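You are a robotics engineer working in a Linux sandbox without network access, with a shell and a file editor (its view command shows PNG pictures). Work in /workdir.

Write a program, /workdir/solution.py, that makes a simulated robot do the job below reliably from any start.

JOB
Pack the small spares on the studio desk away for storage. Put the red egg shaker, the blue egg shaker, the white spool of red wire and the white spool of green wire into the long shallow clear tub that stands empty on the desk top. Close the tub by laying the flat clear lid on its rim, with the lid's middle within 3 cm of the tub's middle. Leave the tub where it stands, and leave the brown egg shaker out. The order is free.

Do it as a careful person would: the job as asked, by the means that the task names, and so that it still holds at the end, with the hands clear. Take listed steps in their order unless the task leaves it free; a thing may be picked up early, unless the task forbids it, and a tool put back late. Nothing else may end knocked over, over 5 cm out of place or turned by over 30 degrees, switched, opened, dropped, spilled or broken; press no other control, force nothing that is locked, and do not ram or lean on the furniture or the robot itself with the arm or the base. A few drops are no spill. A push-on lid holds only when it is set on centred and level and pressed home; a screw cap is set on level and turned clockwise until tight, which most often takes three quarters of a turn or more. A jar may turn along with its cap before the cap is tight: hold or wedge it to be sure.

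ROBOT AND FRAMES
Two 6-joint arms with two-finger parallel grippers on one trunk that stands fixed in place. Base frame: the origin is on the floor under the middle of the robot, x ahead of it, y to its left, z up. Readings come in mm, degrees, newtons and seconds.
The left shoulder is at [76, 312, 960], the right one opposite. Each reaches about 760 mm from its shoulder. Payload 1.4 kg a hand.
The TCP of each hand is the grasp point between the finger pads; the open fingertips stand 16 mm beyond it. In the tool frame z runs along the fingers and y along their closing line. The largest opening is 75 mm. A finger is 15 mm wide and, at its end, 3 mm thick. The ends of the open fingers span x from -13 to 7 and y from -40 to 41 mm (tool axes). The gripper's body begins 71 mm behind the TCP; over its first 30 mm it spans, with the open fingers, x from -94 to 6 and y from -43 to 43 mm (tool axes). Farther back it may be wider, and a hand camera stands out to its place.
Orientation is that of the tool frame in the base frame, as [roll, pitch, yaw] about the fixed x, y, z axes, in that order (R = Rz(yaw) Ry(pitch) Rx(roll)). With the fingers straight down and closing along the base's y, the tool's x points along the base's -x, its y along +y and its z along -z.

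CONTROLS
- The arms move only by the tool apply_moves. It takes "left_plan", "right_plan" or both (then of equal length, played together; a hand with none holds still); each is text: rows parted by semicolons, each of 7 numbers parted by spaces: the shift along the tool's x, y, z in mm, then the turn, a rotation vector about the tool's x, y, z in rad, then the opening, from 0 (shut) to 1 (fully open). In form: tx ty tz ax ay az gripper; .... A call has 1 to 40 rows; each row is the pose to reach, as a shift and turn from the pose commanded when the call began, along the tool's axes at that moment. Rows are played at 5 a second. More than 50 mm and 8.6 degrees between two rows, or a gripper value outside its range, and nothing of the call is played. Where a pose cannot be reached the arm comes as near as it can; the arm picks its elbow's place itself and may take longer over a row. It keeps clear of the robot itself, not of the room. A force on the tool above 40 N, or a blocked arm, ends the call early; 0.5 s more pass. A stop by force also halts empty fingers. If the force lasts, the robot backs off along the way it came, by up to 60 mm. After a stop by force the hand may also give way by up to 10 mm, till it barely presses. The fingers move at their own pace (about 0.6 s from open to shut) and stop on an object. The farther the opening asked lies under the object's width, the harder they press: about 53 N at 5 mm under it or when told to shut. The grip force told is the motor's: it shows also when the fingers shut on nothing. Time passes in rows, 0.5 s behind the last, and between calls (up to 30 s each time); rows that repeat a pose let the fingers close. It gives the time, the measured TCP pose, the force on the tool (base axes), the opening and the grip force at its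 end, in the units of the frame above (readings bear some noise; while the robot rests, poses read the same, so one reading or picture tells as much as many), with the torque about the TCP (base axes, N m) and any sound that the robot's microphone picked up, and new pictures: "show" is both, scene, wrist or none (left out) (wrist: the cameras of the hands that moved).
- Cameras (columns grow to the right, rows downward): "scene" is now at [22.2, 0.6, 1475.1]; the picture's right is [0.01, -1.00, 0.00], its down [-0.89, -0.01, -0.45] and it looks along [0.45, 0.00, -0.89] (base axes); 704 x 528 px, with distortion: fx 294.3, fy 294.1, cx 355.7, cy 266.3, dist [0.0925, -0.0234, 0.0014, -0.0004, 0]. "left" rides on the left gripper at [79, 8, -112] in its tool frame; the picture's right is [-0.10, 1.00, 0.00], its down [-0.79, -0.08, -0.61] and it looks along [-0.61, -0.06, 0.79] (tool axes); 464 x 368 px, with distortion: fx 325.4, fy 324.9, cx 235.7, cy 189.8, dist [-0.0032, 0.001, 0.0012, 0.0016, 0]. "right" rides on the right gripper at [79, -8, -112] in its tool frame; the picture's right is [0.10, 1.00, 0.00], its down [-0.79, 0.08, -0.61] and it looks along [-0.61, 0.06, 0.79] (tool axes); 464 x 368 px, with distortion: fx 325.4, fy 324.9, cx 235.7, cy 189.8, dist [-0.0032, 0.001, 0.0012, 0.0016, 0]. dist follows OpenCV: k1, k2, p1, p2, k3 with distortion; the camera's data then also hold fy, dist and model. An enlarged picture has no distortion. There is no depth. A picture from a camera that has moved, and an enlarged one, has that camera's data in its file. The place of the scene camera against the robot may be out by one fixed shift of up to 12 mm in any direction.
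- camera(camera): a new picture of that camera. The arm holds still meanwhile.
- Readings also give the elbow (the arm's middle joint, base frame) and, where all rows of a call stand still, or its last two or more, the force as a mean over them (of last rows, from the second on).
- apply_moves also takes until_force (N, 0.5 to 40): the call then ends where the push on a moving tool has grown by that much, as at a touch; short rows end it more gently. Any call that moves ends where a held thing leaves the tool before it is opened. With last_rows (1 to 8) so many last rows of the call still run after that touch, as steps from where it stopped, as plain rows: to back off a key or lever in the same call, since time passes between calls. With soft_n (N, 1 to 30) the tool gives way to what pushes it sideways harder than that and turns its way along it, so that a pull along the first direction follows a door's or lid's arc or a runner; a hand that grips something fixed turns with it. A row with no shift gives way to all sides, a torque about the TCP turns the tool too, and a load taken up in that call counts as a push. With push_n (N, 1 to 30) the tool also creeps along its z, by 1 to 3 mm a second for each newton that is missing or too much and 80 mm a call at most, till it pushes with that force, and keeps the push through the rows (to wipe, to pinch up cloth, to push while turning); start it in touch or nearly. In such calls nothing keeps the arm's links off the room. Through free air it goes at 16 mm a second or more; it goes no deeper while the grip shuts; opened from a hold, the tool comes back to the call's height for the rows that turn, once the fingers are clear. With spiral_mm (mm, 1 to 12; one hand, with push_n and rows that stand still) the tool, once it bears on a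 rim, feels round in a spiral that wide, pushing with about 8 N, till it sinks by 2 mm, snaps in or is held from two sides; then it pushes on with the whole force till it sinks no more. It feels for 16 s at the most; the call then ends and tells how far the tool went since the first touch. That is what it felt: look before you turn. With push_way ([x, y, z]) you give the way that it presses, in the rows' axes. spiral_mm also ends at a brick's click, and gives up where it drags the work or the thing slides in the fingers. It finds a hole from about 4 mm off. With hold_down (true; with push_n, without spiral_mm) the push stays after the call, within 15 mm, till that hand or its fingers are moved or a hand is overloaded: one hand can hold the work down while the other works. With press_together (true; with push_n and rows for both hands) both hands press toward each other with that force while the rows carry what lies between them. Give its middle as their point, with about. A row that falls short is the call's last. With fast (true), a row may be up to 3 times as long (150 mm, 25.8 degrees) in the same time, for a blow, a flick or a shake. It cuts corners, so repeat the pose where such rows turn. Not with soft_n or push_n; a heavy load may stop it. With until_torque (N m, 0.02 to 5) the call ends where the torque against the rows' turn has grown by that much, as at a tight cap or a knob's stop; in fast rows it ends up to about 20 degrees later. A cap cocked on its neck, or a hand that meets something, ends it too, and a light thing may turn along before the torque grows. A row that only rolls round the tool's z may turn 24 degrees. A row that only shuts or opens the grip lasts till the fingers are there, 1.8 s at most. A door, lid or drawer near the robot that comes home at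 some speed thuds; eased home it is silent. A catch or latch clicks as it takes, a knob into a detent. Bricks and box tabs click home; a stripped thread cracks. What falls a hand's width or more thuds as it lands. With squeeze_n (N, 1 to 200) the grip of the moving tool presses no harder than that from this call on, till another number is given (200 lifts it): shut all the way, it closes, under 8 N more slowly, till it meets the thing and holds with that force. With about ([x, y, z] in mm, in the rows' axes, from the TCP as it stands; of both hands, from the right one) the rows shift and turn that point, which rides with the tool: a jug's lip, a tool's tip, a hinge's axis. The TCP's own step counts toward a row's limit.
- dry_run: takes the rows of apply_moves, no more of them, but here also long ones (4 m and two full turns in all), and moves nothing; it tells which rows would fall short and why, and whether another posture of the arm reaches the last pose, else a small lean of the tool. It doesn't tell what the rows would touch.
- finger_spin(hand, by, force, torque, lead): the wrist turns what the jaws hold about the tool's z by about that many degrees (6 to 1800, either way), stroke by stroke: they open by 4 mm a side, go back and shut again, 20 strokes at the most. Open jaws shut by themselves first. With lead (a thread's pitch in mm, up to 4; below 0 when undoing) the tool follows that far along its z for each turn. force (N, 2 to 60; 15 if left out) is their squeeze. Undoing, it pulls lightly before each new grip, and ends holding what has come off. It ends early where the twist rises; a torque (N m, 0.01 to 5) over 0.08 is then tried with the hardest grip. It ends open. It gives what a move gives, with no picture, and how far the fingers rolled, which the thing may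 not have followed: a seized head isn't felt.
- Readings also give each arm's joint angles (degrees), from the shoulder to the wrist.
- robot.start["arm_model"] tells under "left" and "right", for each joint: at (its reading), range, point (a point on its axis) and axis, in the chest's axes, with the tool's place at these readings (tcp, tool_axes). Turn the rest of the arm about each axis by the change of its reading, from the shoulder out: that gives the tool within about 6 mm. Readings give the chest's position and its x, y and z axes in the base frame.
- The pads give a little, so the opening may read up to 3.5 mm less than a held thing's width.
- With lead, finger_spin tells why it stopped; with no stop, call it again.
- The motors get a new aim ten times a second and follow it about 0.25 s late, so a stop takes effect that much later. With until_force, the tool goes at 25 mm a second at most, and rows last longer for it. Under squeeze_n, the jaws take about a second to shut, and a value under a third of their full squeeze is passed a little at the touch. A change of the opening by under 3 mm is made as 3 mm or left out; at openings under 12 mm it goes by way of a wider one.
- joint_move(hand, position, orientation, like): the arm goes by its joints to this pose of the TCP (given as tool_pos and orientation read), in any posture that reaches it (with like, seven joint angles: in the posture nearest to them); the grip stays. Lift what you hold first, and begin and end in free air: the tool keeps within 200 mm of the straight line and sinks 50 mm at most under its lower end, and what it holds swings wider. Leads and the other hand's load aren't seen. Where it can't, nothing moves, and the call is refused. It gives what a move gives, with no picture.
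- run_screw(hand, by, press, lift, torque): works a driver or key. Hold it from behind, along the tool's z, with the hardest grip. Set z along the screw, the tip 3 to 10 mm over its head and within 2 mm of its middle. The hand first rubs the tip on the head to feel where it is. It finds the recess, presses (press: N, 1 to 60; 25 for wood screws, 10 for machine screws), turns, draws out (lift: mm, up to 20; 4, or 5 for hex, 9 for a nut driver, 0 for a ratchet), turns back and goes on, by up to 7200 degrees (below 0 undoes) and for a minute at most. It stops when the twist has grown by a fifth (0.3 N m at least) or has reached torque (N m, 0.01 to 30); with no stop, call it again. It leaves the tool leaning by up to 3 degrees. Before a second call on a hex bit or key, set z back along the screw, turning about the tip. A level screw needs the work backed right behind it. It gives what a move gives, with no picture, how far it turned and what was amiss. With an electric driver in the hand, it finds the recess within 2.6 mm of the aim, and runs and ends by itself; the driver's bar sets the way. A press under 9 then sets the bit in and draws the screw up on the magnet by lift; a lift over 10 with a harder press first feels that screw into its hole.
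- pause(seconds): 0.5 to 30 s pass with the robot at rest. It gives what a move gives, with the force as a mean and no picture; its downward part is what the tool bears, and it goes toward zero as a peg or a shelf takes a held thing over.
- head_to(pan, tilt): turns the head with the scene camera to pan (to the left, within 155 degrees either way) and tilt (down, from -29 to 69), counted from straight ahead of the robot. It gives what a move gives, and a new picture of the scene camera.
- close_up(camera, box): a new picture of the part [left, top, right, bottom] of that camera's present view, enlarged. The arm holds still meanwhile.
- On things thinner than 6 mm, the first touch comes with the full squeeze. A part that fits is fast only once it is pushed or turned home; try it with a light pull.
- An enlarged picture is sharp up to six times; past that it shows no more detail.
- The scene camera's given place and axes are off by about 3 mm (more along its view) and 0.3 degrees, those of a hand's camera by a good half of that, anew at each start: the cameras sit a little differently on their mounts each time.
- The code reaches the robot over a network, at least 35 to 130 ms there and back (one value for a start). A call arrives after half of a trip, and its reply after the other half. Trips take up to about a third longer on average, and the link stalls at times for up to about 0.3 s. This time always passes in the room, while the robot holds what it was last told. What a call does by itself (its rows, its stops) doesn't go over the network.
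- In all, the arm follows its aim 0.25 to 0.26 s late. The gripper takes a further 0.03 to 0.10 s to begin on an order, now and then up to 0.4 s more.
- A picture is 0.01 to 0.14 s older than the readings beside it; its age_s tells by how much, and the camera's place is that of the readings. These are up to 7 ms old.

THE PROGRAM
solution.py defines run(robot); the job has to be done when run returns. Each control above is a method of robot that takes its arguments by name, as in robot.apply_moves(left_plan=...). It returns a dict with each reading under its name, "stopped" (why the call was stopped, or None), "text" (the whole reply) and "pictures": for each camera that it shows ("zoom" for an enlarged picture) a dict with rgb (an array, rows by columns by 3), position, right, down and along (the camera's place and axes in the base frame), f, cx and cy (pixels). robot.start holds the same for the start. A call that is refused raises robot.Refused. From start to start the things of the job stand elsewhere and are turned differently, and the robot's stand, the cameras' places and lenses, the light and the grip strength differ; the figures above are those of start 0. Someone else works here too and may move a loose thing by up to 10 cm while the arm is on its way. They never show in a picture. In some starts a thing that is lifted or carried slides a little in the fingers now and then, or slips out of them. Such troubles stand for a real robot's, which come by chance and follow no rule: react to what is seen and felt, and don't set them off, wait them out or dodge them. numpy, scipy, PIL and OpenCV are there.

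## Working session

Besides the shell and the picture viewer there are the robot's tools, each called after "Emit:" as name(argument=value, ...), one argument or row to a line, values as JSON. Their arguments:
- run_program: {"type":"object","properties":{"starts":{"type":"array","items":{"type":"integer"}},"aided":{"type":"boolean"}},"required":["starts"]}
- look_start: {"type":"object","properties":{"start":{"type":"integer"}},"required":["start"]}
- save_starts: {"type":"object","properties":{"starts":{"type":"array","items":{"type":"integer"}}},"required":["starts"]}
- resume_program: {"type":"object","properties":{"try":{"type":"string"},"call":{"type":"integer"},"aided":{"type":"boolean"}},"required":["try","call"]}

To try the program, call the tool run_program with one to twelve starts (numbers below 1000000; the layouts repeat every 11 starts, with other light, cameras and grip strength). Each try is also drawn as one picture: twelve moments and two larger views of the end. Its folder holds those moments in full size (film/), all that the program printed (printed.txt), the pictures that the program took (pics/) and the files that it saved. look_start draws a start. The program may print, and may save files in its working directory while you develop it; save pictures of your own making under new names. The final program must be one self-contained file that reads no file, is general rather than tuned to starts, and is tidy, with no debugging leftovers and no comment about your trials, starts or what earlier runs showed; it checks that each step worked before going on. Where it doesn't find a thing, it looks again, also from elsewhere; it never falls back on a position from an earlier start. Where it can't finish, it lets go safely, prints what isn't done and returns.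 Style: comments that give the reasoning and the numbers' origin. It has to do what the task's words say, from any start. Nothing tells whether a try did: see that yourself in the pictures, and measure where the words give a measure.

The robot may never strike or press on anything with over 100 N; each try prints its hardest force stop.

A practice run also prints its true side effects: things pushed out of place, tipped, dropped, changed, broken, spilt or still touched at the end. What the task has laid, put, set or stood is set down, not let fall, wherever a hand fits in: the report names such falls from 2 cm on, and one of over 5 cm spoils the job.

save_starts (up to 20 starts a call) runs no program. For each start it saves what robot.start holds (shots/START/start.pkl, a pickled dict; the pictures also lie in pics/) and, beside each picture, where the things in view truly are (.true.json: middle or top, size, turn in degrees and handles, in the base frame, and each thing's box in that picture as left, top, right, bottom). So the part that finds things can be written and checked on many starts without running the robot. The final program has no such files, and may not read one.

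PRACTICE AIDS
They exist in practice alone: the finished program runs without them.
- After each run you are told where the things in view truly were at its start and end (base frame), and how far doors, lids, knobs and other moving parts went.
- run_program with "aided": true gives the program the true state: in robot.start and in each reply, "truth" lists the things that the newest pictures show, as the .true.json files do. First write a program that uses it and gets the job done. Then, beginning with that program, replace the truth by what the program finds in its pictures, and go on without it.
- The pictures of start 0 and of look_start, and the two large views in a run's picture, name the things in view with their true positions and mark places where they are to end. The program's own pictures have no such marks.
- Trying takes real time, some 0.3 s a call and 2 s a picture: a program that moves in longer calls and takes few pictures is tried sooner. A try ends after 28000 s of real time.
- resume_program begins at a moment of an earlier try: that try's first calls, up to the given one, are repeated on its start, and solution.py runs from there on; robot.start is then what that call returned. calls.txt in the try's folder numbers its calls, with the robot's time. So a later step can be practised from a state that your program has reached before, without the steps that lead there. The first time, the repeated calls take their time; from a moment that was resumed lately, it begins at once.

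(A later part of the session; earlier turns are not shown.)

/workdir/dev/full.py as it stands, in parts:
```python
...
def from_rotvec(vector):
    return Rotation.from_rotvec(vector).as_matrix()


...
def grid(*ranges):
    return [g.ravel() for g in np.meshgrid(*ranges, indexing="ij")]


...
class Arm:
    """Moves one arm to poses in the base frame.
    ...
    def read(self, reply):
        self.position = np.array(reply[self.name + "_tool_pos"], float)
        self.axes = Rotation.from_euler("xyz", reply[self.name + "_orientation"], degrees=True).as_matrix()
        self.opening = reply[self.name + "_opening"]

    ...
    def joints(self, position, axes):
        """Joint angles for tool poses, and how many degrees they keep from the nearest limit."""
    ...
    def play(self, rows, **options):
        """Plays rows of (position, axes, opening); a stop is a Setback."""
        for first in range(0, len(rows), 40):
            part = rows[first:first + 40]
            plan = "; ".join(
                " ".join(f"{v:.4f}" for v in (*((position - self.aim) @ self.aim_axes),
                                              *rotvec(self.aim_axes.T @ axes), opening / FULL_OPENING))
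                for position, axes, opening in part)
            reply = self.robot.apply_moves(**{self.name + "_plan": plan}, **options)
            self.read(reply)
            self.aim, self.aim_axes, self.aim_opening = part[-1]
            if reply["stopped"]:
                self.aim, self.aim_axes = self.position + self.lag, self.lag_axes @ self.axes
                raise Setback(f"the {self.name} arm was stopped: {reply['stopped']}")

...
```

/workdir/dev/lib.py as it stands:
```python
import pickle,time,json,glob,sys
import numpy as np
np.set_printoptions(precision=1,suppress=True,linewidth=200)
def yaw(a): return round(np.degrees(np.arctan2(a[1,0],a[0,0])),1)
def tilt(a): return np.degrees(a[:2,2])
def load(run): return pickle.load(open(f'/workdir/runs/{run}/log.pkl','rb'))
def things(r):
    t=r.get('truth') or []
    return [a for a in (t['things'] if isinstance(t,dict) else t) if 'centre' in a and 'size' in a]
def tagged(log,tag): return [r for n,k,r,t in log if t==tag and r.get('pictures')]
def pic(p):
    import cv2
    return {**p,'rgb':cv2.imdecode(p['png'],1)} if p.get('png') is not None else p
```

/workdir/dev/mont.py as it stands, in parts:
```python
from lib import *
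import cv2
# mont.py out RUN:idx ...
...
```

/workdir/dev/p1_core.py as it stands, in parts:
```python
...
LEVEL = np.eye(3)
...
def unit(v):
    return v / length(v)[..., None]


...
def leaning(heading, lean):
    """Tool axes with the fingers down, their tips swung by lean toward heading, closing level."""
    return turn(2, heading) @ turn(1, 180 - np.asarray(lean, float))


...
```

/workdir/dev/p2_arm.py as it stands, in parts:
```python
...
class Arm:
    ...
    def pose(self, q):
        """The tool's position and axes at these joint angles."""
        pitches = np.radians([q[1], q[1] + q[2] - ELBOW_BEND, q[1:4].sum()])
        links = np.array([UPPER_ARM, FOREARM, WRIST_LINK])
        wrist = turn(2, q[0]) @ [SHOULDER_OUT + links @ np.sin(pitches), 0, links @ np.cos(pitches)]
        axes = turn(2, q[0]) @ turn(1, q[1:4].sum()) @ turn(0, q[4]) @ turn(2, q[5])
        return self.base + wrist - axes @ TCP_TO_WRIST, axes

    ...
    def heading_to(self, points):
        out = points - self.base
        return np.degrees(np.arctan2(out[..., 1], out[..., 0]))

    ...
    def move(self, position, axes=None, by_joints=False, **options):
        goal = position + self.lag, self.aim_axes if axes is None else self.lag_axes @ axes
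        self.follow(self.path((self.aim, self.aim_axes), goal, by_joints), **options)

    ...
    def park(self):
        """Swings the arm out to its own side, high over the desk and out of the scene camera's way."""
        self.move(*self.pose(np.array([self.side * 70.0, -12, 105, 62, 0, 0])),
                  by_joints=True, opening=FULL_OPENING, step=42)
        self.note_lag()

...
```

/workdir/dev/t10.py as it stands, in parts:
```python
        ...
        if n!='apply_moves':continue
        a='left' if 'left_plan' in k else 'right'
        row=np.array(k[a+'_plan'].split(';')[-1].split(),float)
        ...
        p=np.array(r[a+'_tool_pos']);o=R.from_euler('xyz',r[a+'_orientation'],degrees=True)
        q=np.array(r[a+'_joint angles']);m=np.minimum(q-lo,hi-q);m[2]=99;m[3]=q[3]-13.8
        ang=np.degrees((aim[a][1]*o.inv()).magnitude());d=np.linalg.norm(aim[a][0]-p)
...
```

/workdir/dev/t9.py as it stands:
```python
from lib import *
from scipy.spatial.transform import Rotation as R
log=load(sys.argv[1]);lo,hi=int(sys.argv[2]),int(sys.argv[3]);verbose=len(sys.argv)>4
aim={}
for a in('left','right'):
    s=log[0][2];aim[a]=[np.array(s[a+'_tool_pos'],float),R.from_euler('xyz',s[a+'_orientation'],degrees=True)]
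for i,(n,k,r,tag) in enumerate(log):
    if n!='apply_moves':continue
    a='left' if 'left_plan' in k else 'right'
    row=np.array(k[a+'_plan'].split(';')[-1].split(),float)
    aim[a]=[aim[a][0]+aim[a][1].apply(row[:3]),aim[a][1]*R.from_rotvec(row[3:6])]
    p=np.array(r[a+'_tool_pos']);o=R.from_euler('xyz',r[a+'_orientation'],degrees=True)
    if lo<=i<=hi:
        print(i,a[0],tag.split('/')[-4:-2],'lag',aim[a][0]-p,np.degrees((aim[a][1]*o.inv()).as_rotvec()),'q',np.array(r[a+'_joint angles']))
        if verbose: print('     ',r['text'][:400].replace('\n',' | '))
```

```bash
cd /workdir/dev && python3 t9.py 009_start40 86 128 | cut -c1-150; python3 an.py 009_start42 183 219 | cut -c1-220;  python3 t9.py 009_start42 183 262 | cut -c1-150
```

```text
86 r ['reach', 'move'] lag [ -0.2   1.2 -13.1] [-0.8  0.7 -0.3] q [ 5.7 31.3  0.  86.  43.7 89.6 -1.3]
87 r ['reach', 'move'] lag [ -2.7   0.2 -21.1] [-0.8  1.4 -0.3] q [ 5.8 32.2  0.  88.5 38.8 89.6 -1.2]
88 r ['reach', 'move'] lag [ -4.2   0.5 -20. ] [-0.8  1.6 -0.2] q [ 5.6 32.8  0.  89.5 37.6 89.6 -1.3]
89 r ['lower', 'move'] lag [ -4.3  -0.  -22.5] [-0.8  1.9 -0.2] q [ 5.8 33.1  0.  91.2 35.6 89.6 -1.2]
90 r ['pack_spares', 'pack'] lag [ -4.4   0.1 -22.4] [-0.8  2.  -0.2] q [ 5.8 33.1  0.  91.2 35.5 89.6 -1.2]
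91 r ['reach', 'move'] lag [ 1.4 -0.  -7. ] [-0.6 -0.2 -0.2] q [ 5.8 31.3  0.  87.3 42.9 89.6 -1.2]
92 r ['reach', 'move'] lag [ 1.2 -0.  -8.1] [-0.6 -0.3 -0.2] q [ 5.7 30.5  0.  85.6 43.8 89.7 -1.2]
93 r ['reach', 'move'] lag [-0.1 -1.1 -7.8] [-0.5 -0.2 -0.2] q [ 5.7 28.7  0.  75.4 55.7 89.7 -1.3]
94 r ['park', 'move'] lag [-1.4  6.7 -5.7] [-0.8  1.  -0.6] q [-72.1 -11.5   0.  109.6  56.7  87.8  -1.7]
102 r ['approach', 'move'] lag [  0.6   3.2 -15.7] [-0.7  1.2 -0.3] q [ 6.4 39.4  0.  50.7 79.9 91.9 10.4]
103 r ['reach', 'move'] lag [ -0.2   1.2 -10.8] [-0.6  0.2 -0.1] q [ 6.4 39.4  0.  65.6 66.3 91.8 10.4]
104 r ['reach', 'move'] lag [ -0.3   0.2 -11.3] [-0.5  0.3 -0.2] q [ 6.2 37.1  0.  68.  64.9 91.9  9.9]
107 r ['reach', 'move'] lag [ -1.9  -1.1 -18.6] [-0.5  1.4 -0.2] q [ 5.9 40.1  0.  69.  59.9 91.8  9.7]
108 r ['reach', 'move'] lag [ -2.4  -0.4 -19.1] [-0.4  1.4 -0.1] q [ 5.7 41.   0.  69.3 59.8 91.8  9.6]
111 r ['reach', 'move'] lag [ -3.8  -0.3 -20.9] [-0.7  1.7 -0.3] q [ 5.4 43.4  0.  73.3 53.  91.4  9.1]
114 r ['reach', 'move'] lag [ -2.9  -1.1 -16.3] [-0.9  1.1 -0.5] q [ 5.4 43.5  0.  75.  52.2 91.4  9.1]
115 r ['reach', 'move'] lag [-1.3 -1.1 -9.9] [-0.6  0.4 -0.4] q [ 5.4 43.4  0.  75.5 51.9 91.8  9.3]
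116 r ['reach', 'move'] lag [ 0.8 -1.1 -5.6] [-0.4 -0.3 -0.4] q [ 5.4 43.2  0.  75.3 52.3 91.8  9.3]
117 r ['pack_spares', 'pack'] lag [ 0.3 -0.8 -8.7] [-0.6  0.1 -0.3] q [ 5.3 42.7  0.  75.6 52.2 91.6  9.3]
118 r ['reach', 'move'] lag [ 1.2 -0.7 -4.7] [-0.6 -0.5 -0.3] q [ 5.  40.5  0.  70.2 59.9 91.3  9.2]
119 r ['reach', 'move'] lag [ 0.1  0.8 -8.7] [-0.6  0.  -0.2] q [ 4.7 39.4  0.  56.5 74.1 91.3  8.9]
120 r ['reach', 'move'] lag [ -9.8  -2.3 -22.9] [-1.8  3.7  0.1] q [ 23.4  53.1   0.   29.9  79.9  82.1 -58.5]
121 r ['reach', 'move'] lag [-10.2  -1.8 -16.8] [-1.5  3.4  0.1] q [ 23.4  54.8   0.   31.9  80.6  81.8 -58.8]
125 r ['reach', 'move'] lag [-54.9 -21.2 -28.6] [-6.  13.8 -0.2] q [ 23.4  66.5   0.   19.8  75.2  81.5 -58.9]
126 r ['reach', 'move'] lag [-29.  -11.5 -14.5] [-3.7  7.9 -0.5] q [ 23.5  60.2   0.   37.5  81.6  81.3 -58.8]
127 r ['reach', 'move'] lag [-26.8 -12.1 -11.4] [-3.6  7.4 -0.5] q [ 23.5  61.3   0.   31.8  80.2  81.4 -58.6]
128 r ['reach', 'move'] lag [-32.8 -14.4 -21.5] [-4.4  9.4 -0.4] q [ 23.3  64.4   0.   29.4  78.8  81.4 -58.6]
183    plan blue egg left 50.0 13 45.0 12 [588.1  91.7 849. ]
184 c152 pack/approach t229 l [636.1 345.8 957.6] F [-8.5 -2.1 -2.4] o 65.0 
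185 c153 pack/approach/reach t231 l [633.6 344.4 891. ] F [ 4.4  2.4 -0.2] o 65.0 
186 c154 pack/approach/reach t232 l [634.3 343.8 899.4] F [ 2.2  0.4 -1.6] o 65.0 
187 c155 pack/approach/sight/look camera spo[573 171 839]y-107t0 sha[663 308 848]y40t0 sha[545 -24 852]y-149t0 spo[600  9 839]y-146t0 lid[ 560 -420 873]y-90t0 tub[590 74 857]y7t0
188    sight (array([665.9, 309.8, 858.4]), array([0., 0., 1.]))
189 c156 pack/approach/reach t233 l [654.  326.9 904. ] F [8.7 1.9 1.5] o 65.0 
190 c157 pack/approach/reach t234 l [651.3 326.4 882.6] F [0.5 1.  0.2] o 65.0 
191 c158 pack/approach/sight/look camera spo[573 171 839]y-107t0 sha[663 308 848]y40t0 sha[545 -24 852]y-149t0 spo[600  9 839]y-146t0 lid[ 560 -420 873]y-90t0 tub[590 74 857]y7t0
192    sight (array([664.2, 309.6, 857.4]), array([0., 0., 1.]))
193 c159 pack/approach/reach t236 l [659.7 315.2 851.2] F [-7.5 -1.4  0.2] o 65.0 
194 c160 pack/approach/reach t236 l [663.7 312.  854.2] F [2.2 1.  1. ] o 65.0 
195 c161 pack/approach/sight/look camera spo[573 171 839]y-107t0 sha[663 308 848]y40t0 sha[545 -24 852]y-149t0 spo[600  9 839]y-146t0 lid[ 560 -420 873]y-90t0 tub[590 74 857]y7t0
196    sight (array([659.2, 322.5, 863.1]), array([0., 0., 1.]))
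197 c162 pack/approach/reach t238 l [659.8 322.9 851.6] F [-1.9 -0.9 -0.3] o 65.0 
198 c163 pack/approach/reach t239 l [655.6 323.7 850.1] F [ 5.1 -0.2 -2.2] o 65.0 
199 c164 pack/approach/reach t240 l [655.1 324.  860.2] F [-1.8 -0.3 -1.2] o 65.0 
200 c165 pack/grip t242 l [655.5 324.9 864.8] F [ 3.9  0.5 -0.4] o 41.8 
201 c166 pack/carry_into_tub/rise/reach t244 l [654.7 325.7 911.4] F [-7.6 -2.3 -1.8] o 41.8 
202 c167 pack/carry_into_tub/rise/reach t245 l [654.5 326.8 948.8] F [7.7 0.9 0.8] o 41.8 
203 c168 pack/carry_into_tub/hover/reach t249 l [586.   92.1 944. ] F [ 6.8 -3.7  1.2] o 41.8 
204 c169 pack/carry_into_tub/follow_tub/close_up close_up spo[559 77 839]y-112t0 sha[599 101 926]y96t10 sha[ 512 -114 852]y-155t0 spo[570 -87 839]y-152t0 lid[ 560 -420 873]y-90t0 tub[566 -21 857]y1t0
205 c170 pack/grip t251 l [585.9  92.  944. ] F [ 7.  -3.5  0.6] o 41.8 
206 c171 pack/rise/reach t252 l [584.5  93.  945.4] F [-1.2  1.5 -2.6] o 41.8 
207 c172 pack/hover/reach t256 l [657.4 321.3 970. ] F [6.1 1.  1.9] o 41.8 
208 c173 pack/hover/reach t257 l [654.6 323.7 947.7] F [-9.5 -2.8 -1.7] o 41.8 
209 c174 pack/lower/reach t258 l [655.  323.8 900.4] F [7.  2.6 0.2] o 41.8 
210 c175 pack/lower/reach t260 l [654.  324.7 863. ] F [8.8 2.2 0.2] o 41.8 
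211 c176 pack/lower/reach t261 l [654.3 323.6 869.5] F [ 7.3  3.1 -1. ] o 41.8 
212 c177 pack/lower/reach t262 l [653.9 323.8 870.6] F [ 6.6  1.7 -4. ] o 41.8 
213 c178 pack/lower t263 l [656.6 324.5 868.3] F [ 2.6  2.  -0.9] o 41.8 
214 c179 pack/grip t264 l [656.5 324.6 869.9] F [-4.5 -0.7 -0.3] o 56.6 
215 c180 pack/withdraw/rise/reach t266 l [661.2 325.7 926.4] F [-14.2  -3.9  -2.7] o 56.6 
216 c181 pack/withdraw/rise/reach t267 l [651.8 323.1 893. ] F [-0.8 -0.4 -2.5] o 56.6 
217 c182 pack/withdraw/rise/reach t268 l [660.8 324.8 926.3] F [-7.3 -1.6  0.3] o 56.6 
218 c183 pack/withdraw/rise/reach t269 l [663.  325.2 952.2] F [-11.2  -1.7  -1.7] o 56.6 
219 c184 pack/withdraw/park t275 l [ 152.8  559.3 1022.8] F [ 1.1  0.  -0.6] o 74.9 
184 l ['approach', 'move'] lag [-1.7 -2.6 -5.5] [-0.5  0.5 -0.7] q [-13.1  56.    0.   35.3  58.4  48.4 -49.1]
185 l ['reach', 'move'] lag [ 0.8 -1.4  7.9] [-0.1 -1.2 -0.5] q [-13.2  56.7   0.   48.5  47.5  47.3 -50.7]
186 l ['reach', 'move'] lag [ 2.6  0.3 13. ] [ 0.3 -1.8 -0.1] q [-13.2  55.6   0.   49.1  47.   47.  -50.8]
189 l ['reach', 'move'] lag [-0.4  0.4 -7.3] [0.2 0.9 0.2] q [-11.   56.5   0.   47.8  42.4  48.  -48.1]
190 l ['reach', 'move'] lag [-0.7  0.9 -6.3] [-0.   0.7  0.1] q [-10.8  58.8   0.   47.2  43.3  48.9 -47.8]
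193 l ['reach', 'move'] lag [ 1.7 -2.3 -3.9] [-0.   0.2  0.1] q [ -9.5  62.3   0.   47.7  38.6  49.3 -46.3]
194 l ['reach', 'move'] lag [ 0.  -2.3 -4.6] [-0.   0.3  0.2] q [ -9.2  62.6   0.   46.6  38.4  49.4 -46. ]
197 l ['reach', 'move'] lag [-2.7 -0.3  3.1] [-0.3  0.  -0. ] q [-10.3  62.8   0.   46.6  39.4  49.2 -47.1]
198 l ['reach', 'move'] lag [-1.2  0.8 12.2] [-0.4 -1.3 -0.3] q [-10.4  62.4   0.   47.2  40.3  49.2 -47.3]
199 l ['reach', 'move'] lag [ 0.8  1.7 11.3] [ 0.1 -1.1 -0.1] q [-10.7  60.6   0.   49.2  39.   48.1 -47.4]
200 l ['pack_spares', 'pack'] lag [0.4 0.8 6.7] [ 0.  -0.9 -0.2] q [-10.8  60.3   0.   48.8  39.4  48.1 -47.5]
201 l ['reach', 'move'] lag [1.6 0.9 4.7] [-0.1 -0.7 -0.3] q [-10.9  59.1   0.   40.6  48.4  48.1 -47.5]
202 l ['reach', 'move'] lag [ 1.8 -0.2  5.9] [-0.3 -0.7 -0.2] q [-11.   57.8   0.   35.4  53.1  48.  -47.7]
203 l ['reach', 'move'] lag [ 0.3 -1.1 11.9] [-0.3 -1.6  0.7] q [ 26.4  41.6   0.   63.4  36.2 113.1  25.8]
205 l ['pack_spares', 'pack'] lag [ 0.4 -1.  11.9] [-0.3 -1.6  0.7] q [ 26.4  41.6   0.   63.4  36.2 113.1  25.8]
206 l ['reach', 'move'] lag [ 1.7 -2.1 16.5] [-0.5 -1.7  0.6] q [ 26.4  41.4   0.   63.4  36.7 113.1  25.8]
207 l ['reach', 'move'] lag [-0.6  0.6 -3.5] [-0.4 -0.1 -0.4] q [-10.4  57.7   0.   31.4  54.7  48.4 -45.4]
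208 l ['reach', 'move'] lag [-0.1  0.9 -1.2] [-0.2 -0.  -0.3] q [-10.8  58.8   0.   33.5  54.3  47.6 -47.4]
209 l ['reach', 'move'] lag [ 0.   1.1 -1.4] [ 0.1 -0.2  0.2] q [-10.8  60.9   0.   39.4  49.   47.6 -47.9]
210 l ['reach', 'move'] lag [1.1 0.5 7.8] [ 0.4 -1.1  0.3] q [-10.8  61.3   0.   46.9  41.5  47.9 -47.5]
211 l ['reach', 'move'] lag [ 1.9  0.9 10.5] [ 0.5 -1.2  0.1] q [-10.7  59.8   0.   48.6  40.2  48.2 -47.1]
212 l ['reach', 'move'] lag [ 3.1  1.  12.1] [ 0.5 -1.3  0. ] q [-10.7  59.7   0.   48.6  40.4  48.2 -47.2]
213 l ['lower', 'move'] lag [1.6 0.6 4. ] [ 0.4 -0.7 -0.2] q [-10.7  59.9   0.   49.   39.1  48.2 -47.2]
214 l ['pack_spares', 'pack'] lag [1.7 0.5 2.4] [ 0.3 -0.7 -0.2] q [-10.7  59.8   0.   48.8  39.3  48.2 -47.2]
215 l ['reach', 'move'] lag [-1.6 -0.1 -4.4] [0.1 0.5 0. ] q [-10.7  59.5   0.   37.1  49.4  48.2 -47.2]
216 l ['reach', 'move'] lag [ 3.1  1.4 12.5] [ 0.5 -1.3  0.1] q [-10.6  60.3   0.   41.8  47.7  48.3 -47.3]
217 l ['reach', 'move'] lag [-1.2  1.2 -3.9] [0.1 0.5 0.2] q [-10.7  59.3   0.   37.6  49.2  48.2 -47.3]
218 l ['reach', 'move'] lag [-3.4  0.8 -6.1] [0.  1.1 0.3] q [-10.6  63.    0.   24.6  57.9  48.2 -47.3]
219 l ['park', 'move'] lag [-2.3 -0.4  0.2] [-0.1  0.1  0.7] q [-69.7 -11.7   0.  106.1  60.9  90.8  -0.6]
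227 l ['approach', 'move'] lag [ 0.7 -2.4 -6.5] [ 0.1  0.6 -0.3] q [-1.4 48.9  0.  44.7 50.8 90.4  0.8]
228 l ['reach', 'move'] lag [ 0.4 -2.4 -4.4] [ 0.1  0.3 -0.7] q [-1.2 49.9  0.  53.4 42.1 90.2  0.3]
231 l ['reach', 'move'] lag [-0.7 -2.5 -5.6] [ 0.   0.9 -0.3] q [-0.7 56.7  0.  46.  41.7 90.2  0.1]
234 l ['reach', 'move'] lag [ 2.3 -0.9 -4.8] [0.  0.2 0.1] q [-0.5 62.6  0.  42.5 40.6 90.2  0.2]
237 l ['reach', 'move'] lag [ 0.5  0.4 -4.7] [0.  0.4 0.3] q [-0.6 63.2  0.  41.5 40.2 90.3  0.4]
238 l ['reach', 'move'] lag [-1.3  0.9 -3.9] [0.  0.5 0.3] q [-0.7 63.3  0.  41.4 40.2 90.2  0.4]
239 l ['reach', 'move'] lag [-1.7  0.2  1.1] [0.1 0.3 0.3] q [-0.8 63.2  0.  42.4 39.6 90.3  0.5]
240 l ['pack_spares', 'pack'] lag [-0.3  0.4  0.4] [0.3 0.3 0.2] q [-0.9 62.7  0.  43.2 39.3 90.1  0.6]
241 l ['reach', 'move'] lag [-0.4  0.3 -4. ] [0.1 0.9 0.3] q [-0.8 61.5  0.  35.5 47.5 90.1  0.6]
242 l ['reach', 'move'] lag [ 0.3  0.8 11.5] [ 0.1 -1.2  0.3] q [-0.8 60.8  0.  28.4 53.5 90.1  0.6]
243 l ['reach', 'move'] lag [ 2.5  0.3 12.2] [ 0.1 -1.8  0.2] q [-0.9 57.9  0.  31.2 52.1 90.1  0.6]
244 l ['reach', 'move'] lag [-0.3 -1.8  7.5] [-0.4 -1.2  0.5] q [ 31.2  60.1   0.   27.   54.  109.1  27.2]
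248 l ['reach', 'move'] lag [ 1.  -2.1  2.8] [-0.5 -0.5  0.2] q [ 31.5  61.3   0.   36.4  47.4 109.1  28.4]
249 l ['reach', 'move'] lag [ 1.2 -1.9 -3.2] [-0.2  0.3  0. ] q [ 31.4  61.5   0.   35.9  47.5 108.9  28.4]
250 l ['reach', 'move'] lag [ 1.2 -2.3 -4.5] [-0.1  0.5 -0.2] q [ 31.3  62.6   0.   34.4  48.5 108.6  28.4]
251 l ['reach', 'move'] lag [ -7.1   4.4 -24.2] [ 2.2  3.9 -0.1] q [ 31.4  71.4   0.   19.1  55.1 108.3  28.4]
252 l ['reach', 'move'] lag [ -3.2   3.8 -16.2] [ 1.9  3.2 -0. ] q [ 31.4  72.7   0.   21.1  56.6 108.3  28.4]
253 l ['reach', 'move'] lag [ 8.6 -2.7 12.7] [-0.3 -0.6 -0.1] q [ 31.3  76.3   0.   17.5  60.2 108.3  28.3]
254 l ['lower', 'move'] lag [ 5.8 -1.6  9.6] [-0.1 -0.2  0.1] q [ 31.2  77.1   0.   12.9  59.1 108.2  28.1]
255 l ['pack_spares', 'pack'] lag [-0.1  2.2 -4. ] [1.3 1.8 0.1] q [ 31.2  75.8   0.   13.2  57.7 108.1  28.1]
256 l ['reach', 'move'] lag [ 5.5 -1.7  3.8] [0.3 0.3 0.1] q [ 31.1  77.6   0.   -0.1  64.1 108.   27.8]
257 l ['reach', 'move'] lag [ -0.8   2.2 -15.5] [1.7 2.4 0.1] q [ 31.2  76.1   0.    1.5  62.6 108.1  27.9]
258 l ['reach', 'move'] lag [ -3.2   4.3 -19.5] [1.9 2.8 0.3] q [ 31.2  77.3   0.    1.5  63.5 108.1  27.9]
259 l ['reach', 'move'] lag [-3.   4.1 19.7] [-0.  -1.   0.3] q [ 31.2  77.3   0.    1.7  63.5 108.1  27.9]
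260 l ['reach', 'move'] lag [-5.6  4.9 23.6] [-0.3 -1.5  0. ] q [ 31.3  73.8   0.    2.1  63.  108.5  28. ]
261 l ['park', 'move'] lag [-480.8  475.9  101.3] [-8.9 14.3 61.3] q [ 23.4  72.1   0.    2.7  67.2 107.4  26.1]
262 l ['park', 'move'] lag [-481.8  475.7   95.4] [-9.  15.  61.5] q [ 23.4  71.5   0.    2.6  67.2 107.3  26. ]
```

View /workdir/runs/009_start42/film.png

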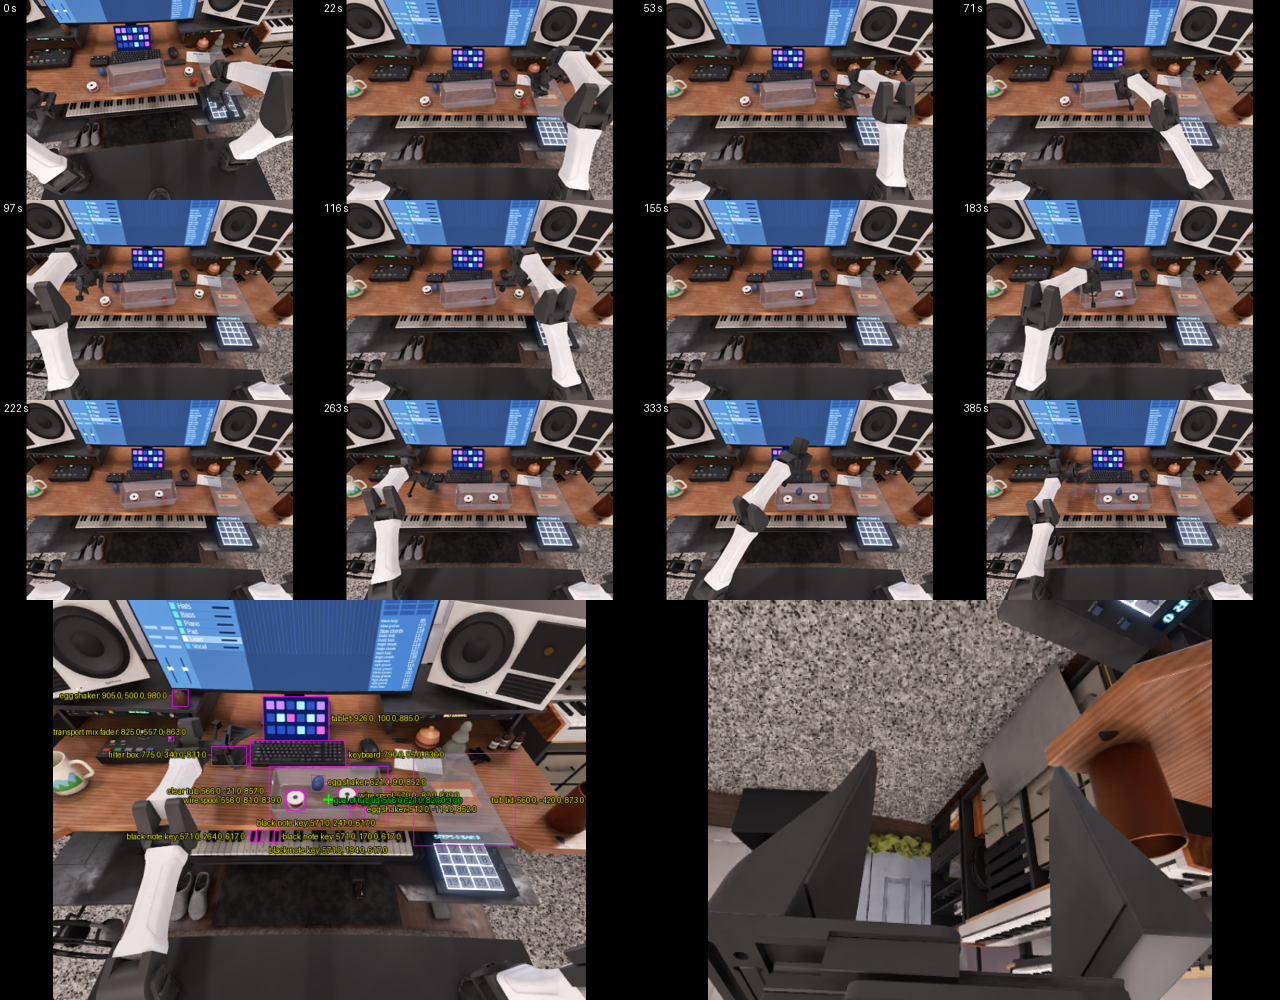

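```bash
cd /workdir/dev && cat > t11.py <<'E'
from lib import *
import full as S
from scipy.spatial.transform import Rotation as R
import matplotlib; matplotlib.use('Agg'); import matplotlib.pyplot as plt
class Rb: pass
runs=sys.argv[1:]
fig,ax=plt.subplots(len(runs),6,figsize=(18,2.6*len(runs)))
def q6(q): q=np.array(q); return np.array([q[0],q[1],q[3],q[4],q[5]-90,q[6]])
for row,run in zip(ax,runs):
    log=load(run);rb=Rb();rb.start=log[0][2];arms={a:S.Arm(rb,a) for a in('left','right')};aim={};prev={};res=[]
    for a in arms:
        s=log[0][2];aim[a]=[np.array(s[a+'_tool_pos'],float),R.from_euler('xyz',s[a+'_orientation'],degrees=True)]
        prev[a]=arms[a].joints(aim[a][0],aim[a][1].as_matrix())[0]
    D={'left':[],'right':[]}
    for i,(n,k,r,tag) in enumerate(log):
        if n!='apply_moves':continue
        a='left' if 'left_plan' in k else 'right';arm=arms[a]
        w=np.array(k[a+'_plan'].split(';')[-1].split(),float)
        aim[a]=[aim[a][0]+aim[a][1].apply(w[:3]),aim[a][1]*R.from_rotvec(w[3:6])]
        arm.read(r);qm=arm.joints(arm.position,arm.axes)[0];qc=arm.joints(aim[a][0],aim[a][1].as_matrix())[0]
        qr=q6(r[a+'_joint angles']);res.append(np.abs(qm)-np.abs(qr))
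        if 'lid' not in tag: D[a].append(np.r_[qm-prev[a],qc-qm])
        prev[a]=qm
    print(run,np.median(res,0).round(2),np.std(res,0).round(2))
    for a,c in(('left','r'),('right','b')):
        d=np.array(D[a])
        for j in range(6): row[j].plot(np.arcsinh(d[:,j]*2),d[:,6+j],c+'.');row[j].set_ylim(-3,3);row[j].grid(True)
plt.tight_layout();plt.savefig('/tmp/m.png',dpi=75)
E
python3 t11.py 008_start33 009_start35 009_start38 009_start39
```

```text
Traceback (most recent call last):
  File "/workdir/dev/t11.py", line 4, in <module>
    import matplotlib; matplotlib.use('Agg'); import matplotlib.pyplot as plt
    ^^^^^^^^^^^^^^^^^
ModuleNotFoundError: No module named 'matplotlib'
```

View /tmp/m.png

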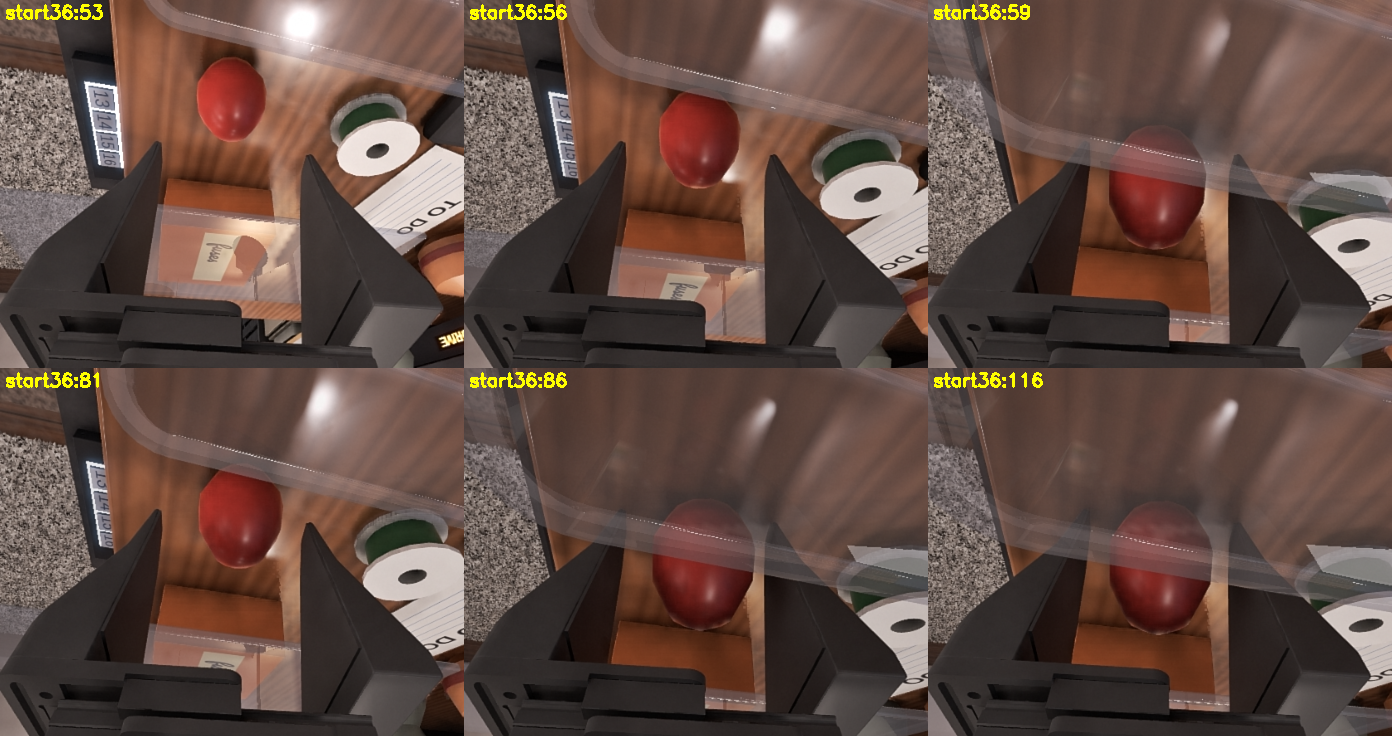

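```bash
cd /workdir/dev && python3 - <<'E'
s=open('t11.py').read()
s=s.replace("import matplotlib; matplotlib.use('Agg'); import matplotlib.pyplot as plt","import cv2")
s=s.replace("fig,ax=plt.subplots(len(runs),6,figsize=(18,2.6*len(runs)))","ax=[[np.full((200,220,3),255,np.uint8) for j in range(6)] for r in runs]")
s=s.replace("for j in range(6): row[j].plot(np.arcsinh(d[:,j]*2),d[:,6+j],c+'.');row[j].set_ylim(-3,3);row[j].grid(True)",
"""for j in range(6):
            for g in(-2,-1,0,1,2):cv2.line(row[j],(0,100+40*g),(220,100+40*g),(200,200,200))
            cv2.line(row[j],(110,0),(110,200),(200,200,200));cv2.rectangle(row[j],(0,0),(219,199),0)
        for j in range(6):
            for x,y in zip(np.arcsinh(d[:,j]*2),d[:,6+j]):pts.append((row[j],(int(110+18*x),int(100-40*y)),(0,0,255) if c=='r' else (255,0,0)))""")
s=s.replace("runs=sys","pts=[];runs=sys").replace("plt.tight_layout();plt.savefig('/tmp/m.png',dpi=75)","for im,p,c in pts:cv2.circle(im,p,2,c,-1)\ncv2.imwrite('/tmp/m.png',np.vstack([np.hstack(r) for r in ax]))")
open('t11.py','w').write(s)
E
python3 t11.py 008_start33 009_start35 009_start38 009_start39
```

```text
008_start33 [ 0. -0.  0. -0.  0.  0.] [0.  0.1 0.2 0.1 0.  0.1]
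009_start35 [ 0.  -0.   0.1 -0.  -0.   0. ] [0.  0.1 0.1 0.1 0.1 0.1]
009_start38 [-0.  0.  0. -0.  0.  0.] [0.  0.1 0.2 0.1 0.1 0.1]
009_start39 [ 0.  -0.   0.1 -0.1  0.   0. ] [0.1 0.1 0.2 0.1 0.1 0.1]
```

View /tmp/m.png

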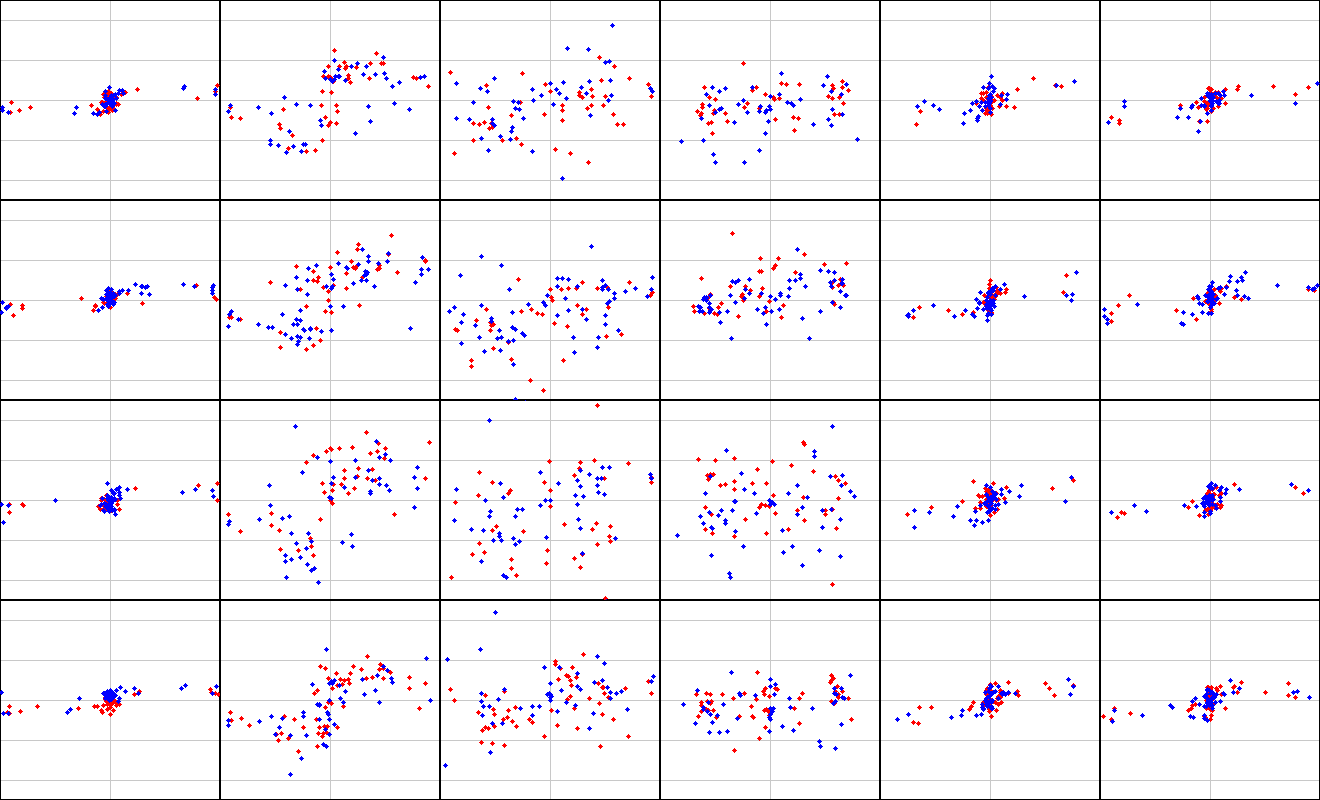

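```bash
cd /workdir/dev && cat > exp1.py <<'E'

def run(robot):
    rng=np.random.default_rng(1)
    out=[]
    for name in("left","right"):
        arm=Arm(robot,name)
        arm.move(arm.position + [-15, 0, 60]); arm.park()
        q=np.array([arm.side*70.0,-12,105,62,0,0]);p,a=arm.pose(q)
        r=robot.joint_move(hand=name,position=[float(v) for v in p],orientation=[float(v) for v in Rotation.from_matrix(a).as_euler('xyz',degrees=True)],like=[-70,-12,0,105,62,90,0])
        print(r['t'],r['stopped'],[s for s in r['text'].split('\n') if not s.startswith(('left_','right_','chest','head'))])
        arm.read(r);arm.aim,arm.aim_axes=p,a;arm.lag,arm.lag_axes=np.zeros(3),LEVEL
        print(name,arm.joints(arm.position,arm.axes)[0]-q)
        base=np.array([590,arm.side*250,985.]);ax=leaning(arm.heading_to(base)+20,35)
        arm.move(base,ax,by_joints=True,step=42)
        for i in range(36):
            size=[40,12,5][i%3];step=[20,10,5][rng.integers(3)] if size<20 else [20,10][rng.integers(2)]
            goal=(base if i%3==0 else arm.aim)+size*unit(rng.normal(size=3)*[1,.5,1.5])
            qa=arm.joints(arm.aim,arm.aim_axes)[0];qp=arm.joints(arm.position,arm.axes)[0]
            arm.move(goal,ax,step=step);qs=[arm.joints(arm.position,arm.axes)[0]];ps=[arm.position]
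            for t in(0.5,1.0):
                arm.read(robot.pause(seconds=t));qs.append(arm.joints(arm.position,arm.axes)[0]);ps.append(arm.position)
            out.append(dict(arm=name,size=size,step=step,qa=qa,qp=qp,qc=arm.joints(goal,ax)[0],qs=qs,ps=ps,goal=goal))
        print(robot.dry_run(**{name+'_plan':'0 0 200 0 0 0 1'})['text'][:600])
        arm.park()
    import pickle;pickle.dump(out,open('exp.pkl','wb'))
E
cat p1_core.py p2_arm.py exp1.py > ../solution.py
```

```text
(no output)
```

Emit:
run_program(
  starts=[36,40],
  aided=true,
)

```text
start 36: the program ran to its end; ended at 316 s after 228 calls; force stops 0; side effects: none; picture: runs/010_start36/film.png
truly, at the start (base frame, mm): wire spool middle [532.0, 232.0, 835.0], turned -67.0 degrees; clear tub top [594.0, -9.0, 823.0], turned -2.0 degrees; egg shaker middle [628.0, 337.0, 848.0], turned 90.0 degrees; egg shaker middle [546.0, -242.0, 848.0], turned -151.0 degrees; wire spool middle [657.0, -262.0, 835.0], turned -3.0 degrees; tub lid middle [560.0, -420.0, 873.0], turned -90.0 degrees; clear tub middle [594.0, -9.0, 857.0], turned -2.0 degrees; fuse box middle [560.0, -420.0, 845.0], turned -90.0 degrees; white note key middle [529.0, 323.0, 610.0], slid to -0.0 (shut 0.0, open 9.0); controller d key middle [529.0, 252.0, 610.0], slid to -0.0 (shut 0.0, open 9.0); white note key middle [537.0, 298.0, 610.0], slid to -0.0 (shut 0.0, open 9.0); controller c key middle [537.0, 278.0, 610.0], slid to -0.0 (shut 0.0, open 9.0); white note key middle [529.0, 346.0, 610.0], slid to -0.0 (shut 0.0, open 9.0); controller e key middle [537.0, 227.0, 610.0], slid to -0.0 (shut 0.0, open 9.0); white note key middle [537.0, 372.0, 610.0], slid to -0.0 (shut 0.0, open 9.0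); black note key middle [571.0, 311.0, 617.0], slid to -0.0 (shut 0.0, open 9.0)
truly, at the end (base frame, mm): wire spool middle [532.0, 232.0, 835.0], turned -67.0 degrees; clear tub top [594.0, -9.0, 823.0], turned -2.0 degrees; egg shaker middle [628.0, 337.0, 848.0], turned 90.0 degrees; egg shaker middle [546.0, -242.0, 848.0], turned -151.0 degrees; wire spool middle [657.0, -262.0, 835.0], turned -3.0 degrees; tub lid middle [560.0, -420.0, 873.0], turned -90.0 degrees; clear tub middle [594.0, -9.0, 857.0], turned -2.0 degrees; guitar pick middle [430.0, -689.0, 821.0], turned -90.0 degrees; copper tumbler middle [490.0, -725.0, 888.0], turned -90.0 degrees
truly, parts that move: white note key slides from 0 (shut) to 9 (open) mm: -0 at the start, -0 to -0 on the way, -0 at the end; controller d key slides from 0 (shut) to 9 (open) mm: -0 at the start, -0 to -0 on the way, -0 at the end; controller c key slides from 0 (shut) to 9 (open) mm: -0 at the start, -0 to -0 on the way, -0 at the end; controller e key slides from 0 (shut) to 9 (open) mm: -0 at the start, -0 to -0 on the way, -0 at the end; black note key slides from 0 (shut) to 9 (open) mm: -0 at the start, -0 to -0 on the way, -0 at the end; step thirteen pad button slides from 0 (shut) to 3 (open) mm: -0 at the start, -0 to -0 on the way, -0 at the end; step nine pad button slides from 0 (shut) to 3 (open) mm: -0 at the start, -0 to -0 on the way, -0 at the end; filter box high knob turns from 0 (shut) to 270 (open) degrees: 135 at the start, 135 to 135 on the way, 135 at the end
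5.8 None ['t: 5.8']
left [-0.07450374  0.53803613 -0.42650469  0.38856884 -0.07236543 -0.15879173]
every row is in reach
163.1 None ['t: 163.1']
right [0.05229061 0.30633425 0.58456166 0.30942201 0.16145581 0.1393403 ]
every row is in reach

start 40: the program ran to its end; ended at 310 s after 228 calls; force stops 0; side effects: none; picture: runs/010_start40/film.png
truly, at the start (base frame, mm): wire spool middle [475.0, 377.0, 835.0], turned -176.0 degrees; clear tub top [530.0, 0.0, 823.0], turned 0.0 degrees; egg shaker middle [596.0, 319.0, 848.0], turned 169.0 degrees; egg shaker middle [502.0, -253.0, 848.0], turned 105.0 degrees; wire spool middle [576.0, -277.0, 835.0], turned 104.0 degrees; tub lid middle [510.0, -420.0, 873.0], turned -90.0 degrees; clear tub middle [530.0, 0.0, 857.0], turned 0.0 degrees; fuse box middle [510.0, -420.0, 845.0], turned -90.0 degrees; white note key middle [479.0, 511.0, 610.0], slid to -0.0 (shut 0.0, open 9.0); white note key middle [479.0, 487.0, 610.0], slid to -0.0 (shut 0.0, open 9.0); white note key middle [487.0, 536.0, 610.0], slid to -0.0 (shut 0.0, open 9.0); white note key middle [487.0, 556.0, 610.0], slid to -0.0 (shut 0.0, open 9.0); white note key middle [479.0, 581.0, 610.0], slid to -0.0 (shut 0.0, open 9.0); white note key middle [487.0, 462.0, 610.0], slid to -0.0 (shut 0.0, open 9.0); white note key middle [487.0, 442.0, 610.0], slid to -0.0 (shut 0.0, open 9.0); black note key middle [521.0, 523.0, 617.0], slid to -0.0 (shut 0.0, open 9.0)
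truly, at the end (base frame, mm): wire spool middle [475.0, 377.0, 835.0], turned -176.0 degrees; clear tub top [530.0, 0.0, 823.0], turned 0.0 degrees; egg shaker middle [596.0, 319.0, 848.0], turned 169.0 degrees; egg shaker middle [502.0, -253.0, 848.0], turned 105.0 degrees; wire spool middle [576.0, -277.0, 835.0], turned 104.0 degrees; tub lid middle [510.0, -420.0, 873.0], turned -90.0 degrees; clear tub middle [530.0, 0.0, 857.0], turned 0.0 degrees; guitar pick middle [380.0, -689.0, 821.0], turned -90.0 degrees; copper tumbler middle [440.0, -725.0, 888.0], turned -90.0 degrees; fuse box middle [510.0, -420.0, 845.0], turned -90.0 degrees
truly, parts that move: white note key slides from 0 (shut) to 9 (open) mm: -0 at the start, -0 to -0 on the way, -0 at the end; black note key slides from 0 (shut) to 9 (open) mm: -0 at the start, -0 to -0 on the way, -0 at the end; filter box high knob turns from 0 (shut) to 270 (open) degrees: 135 at the start, 135 to 135 on the way, 135 at the end; filter box mid knob turns from 0 (shut) to 270 (open) degrees: 135 at the start, 135 to 135 on the way, 135 at the end; filter box low knob turns from 0 (shut) to 270 (open) degrees: 135 at the start, 135 to 135 on the way, 135 at the end; step thirteen pad button slides from 0 (shut) to 3 (open) mm: -0 at the start, -0 to -0 on the way, -0 at the end
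5.5 None ['t: 5.5']
left [-0.32140532  0.51178359 -0.61176054  0.40049042 -0.19251719 -0.2011496 ]
every row is in reach
160.0 None ['t: 160.0']
right [ 0.00711535  0.10263451  0.42450255 -0.12640198 -0.28029311 -0.17537973]
every row is in reach
```

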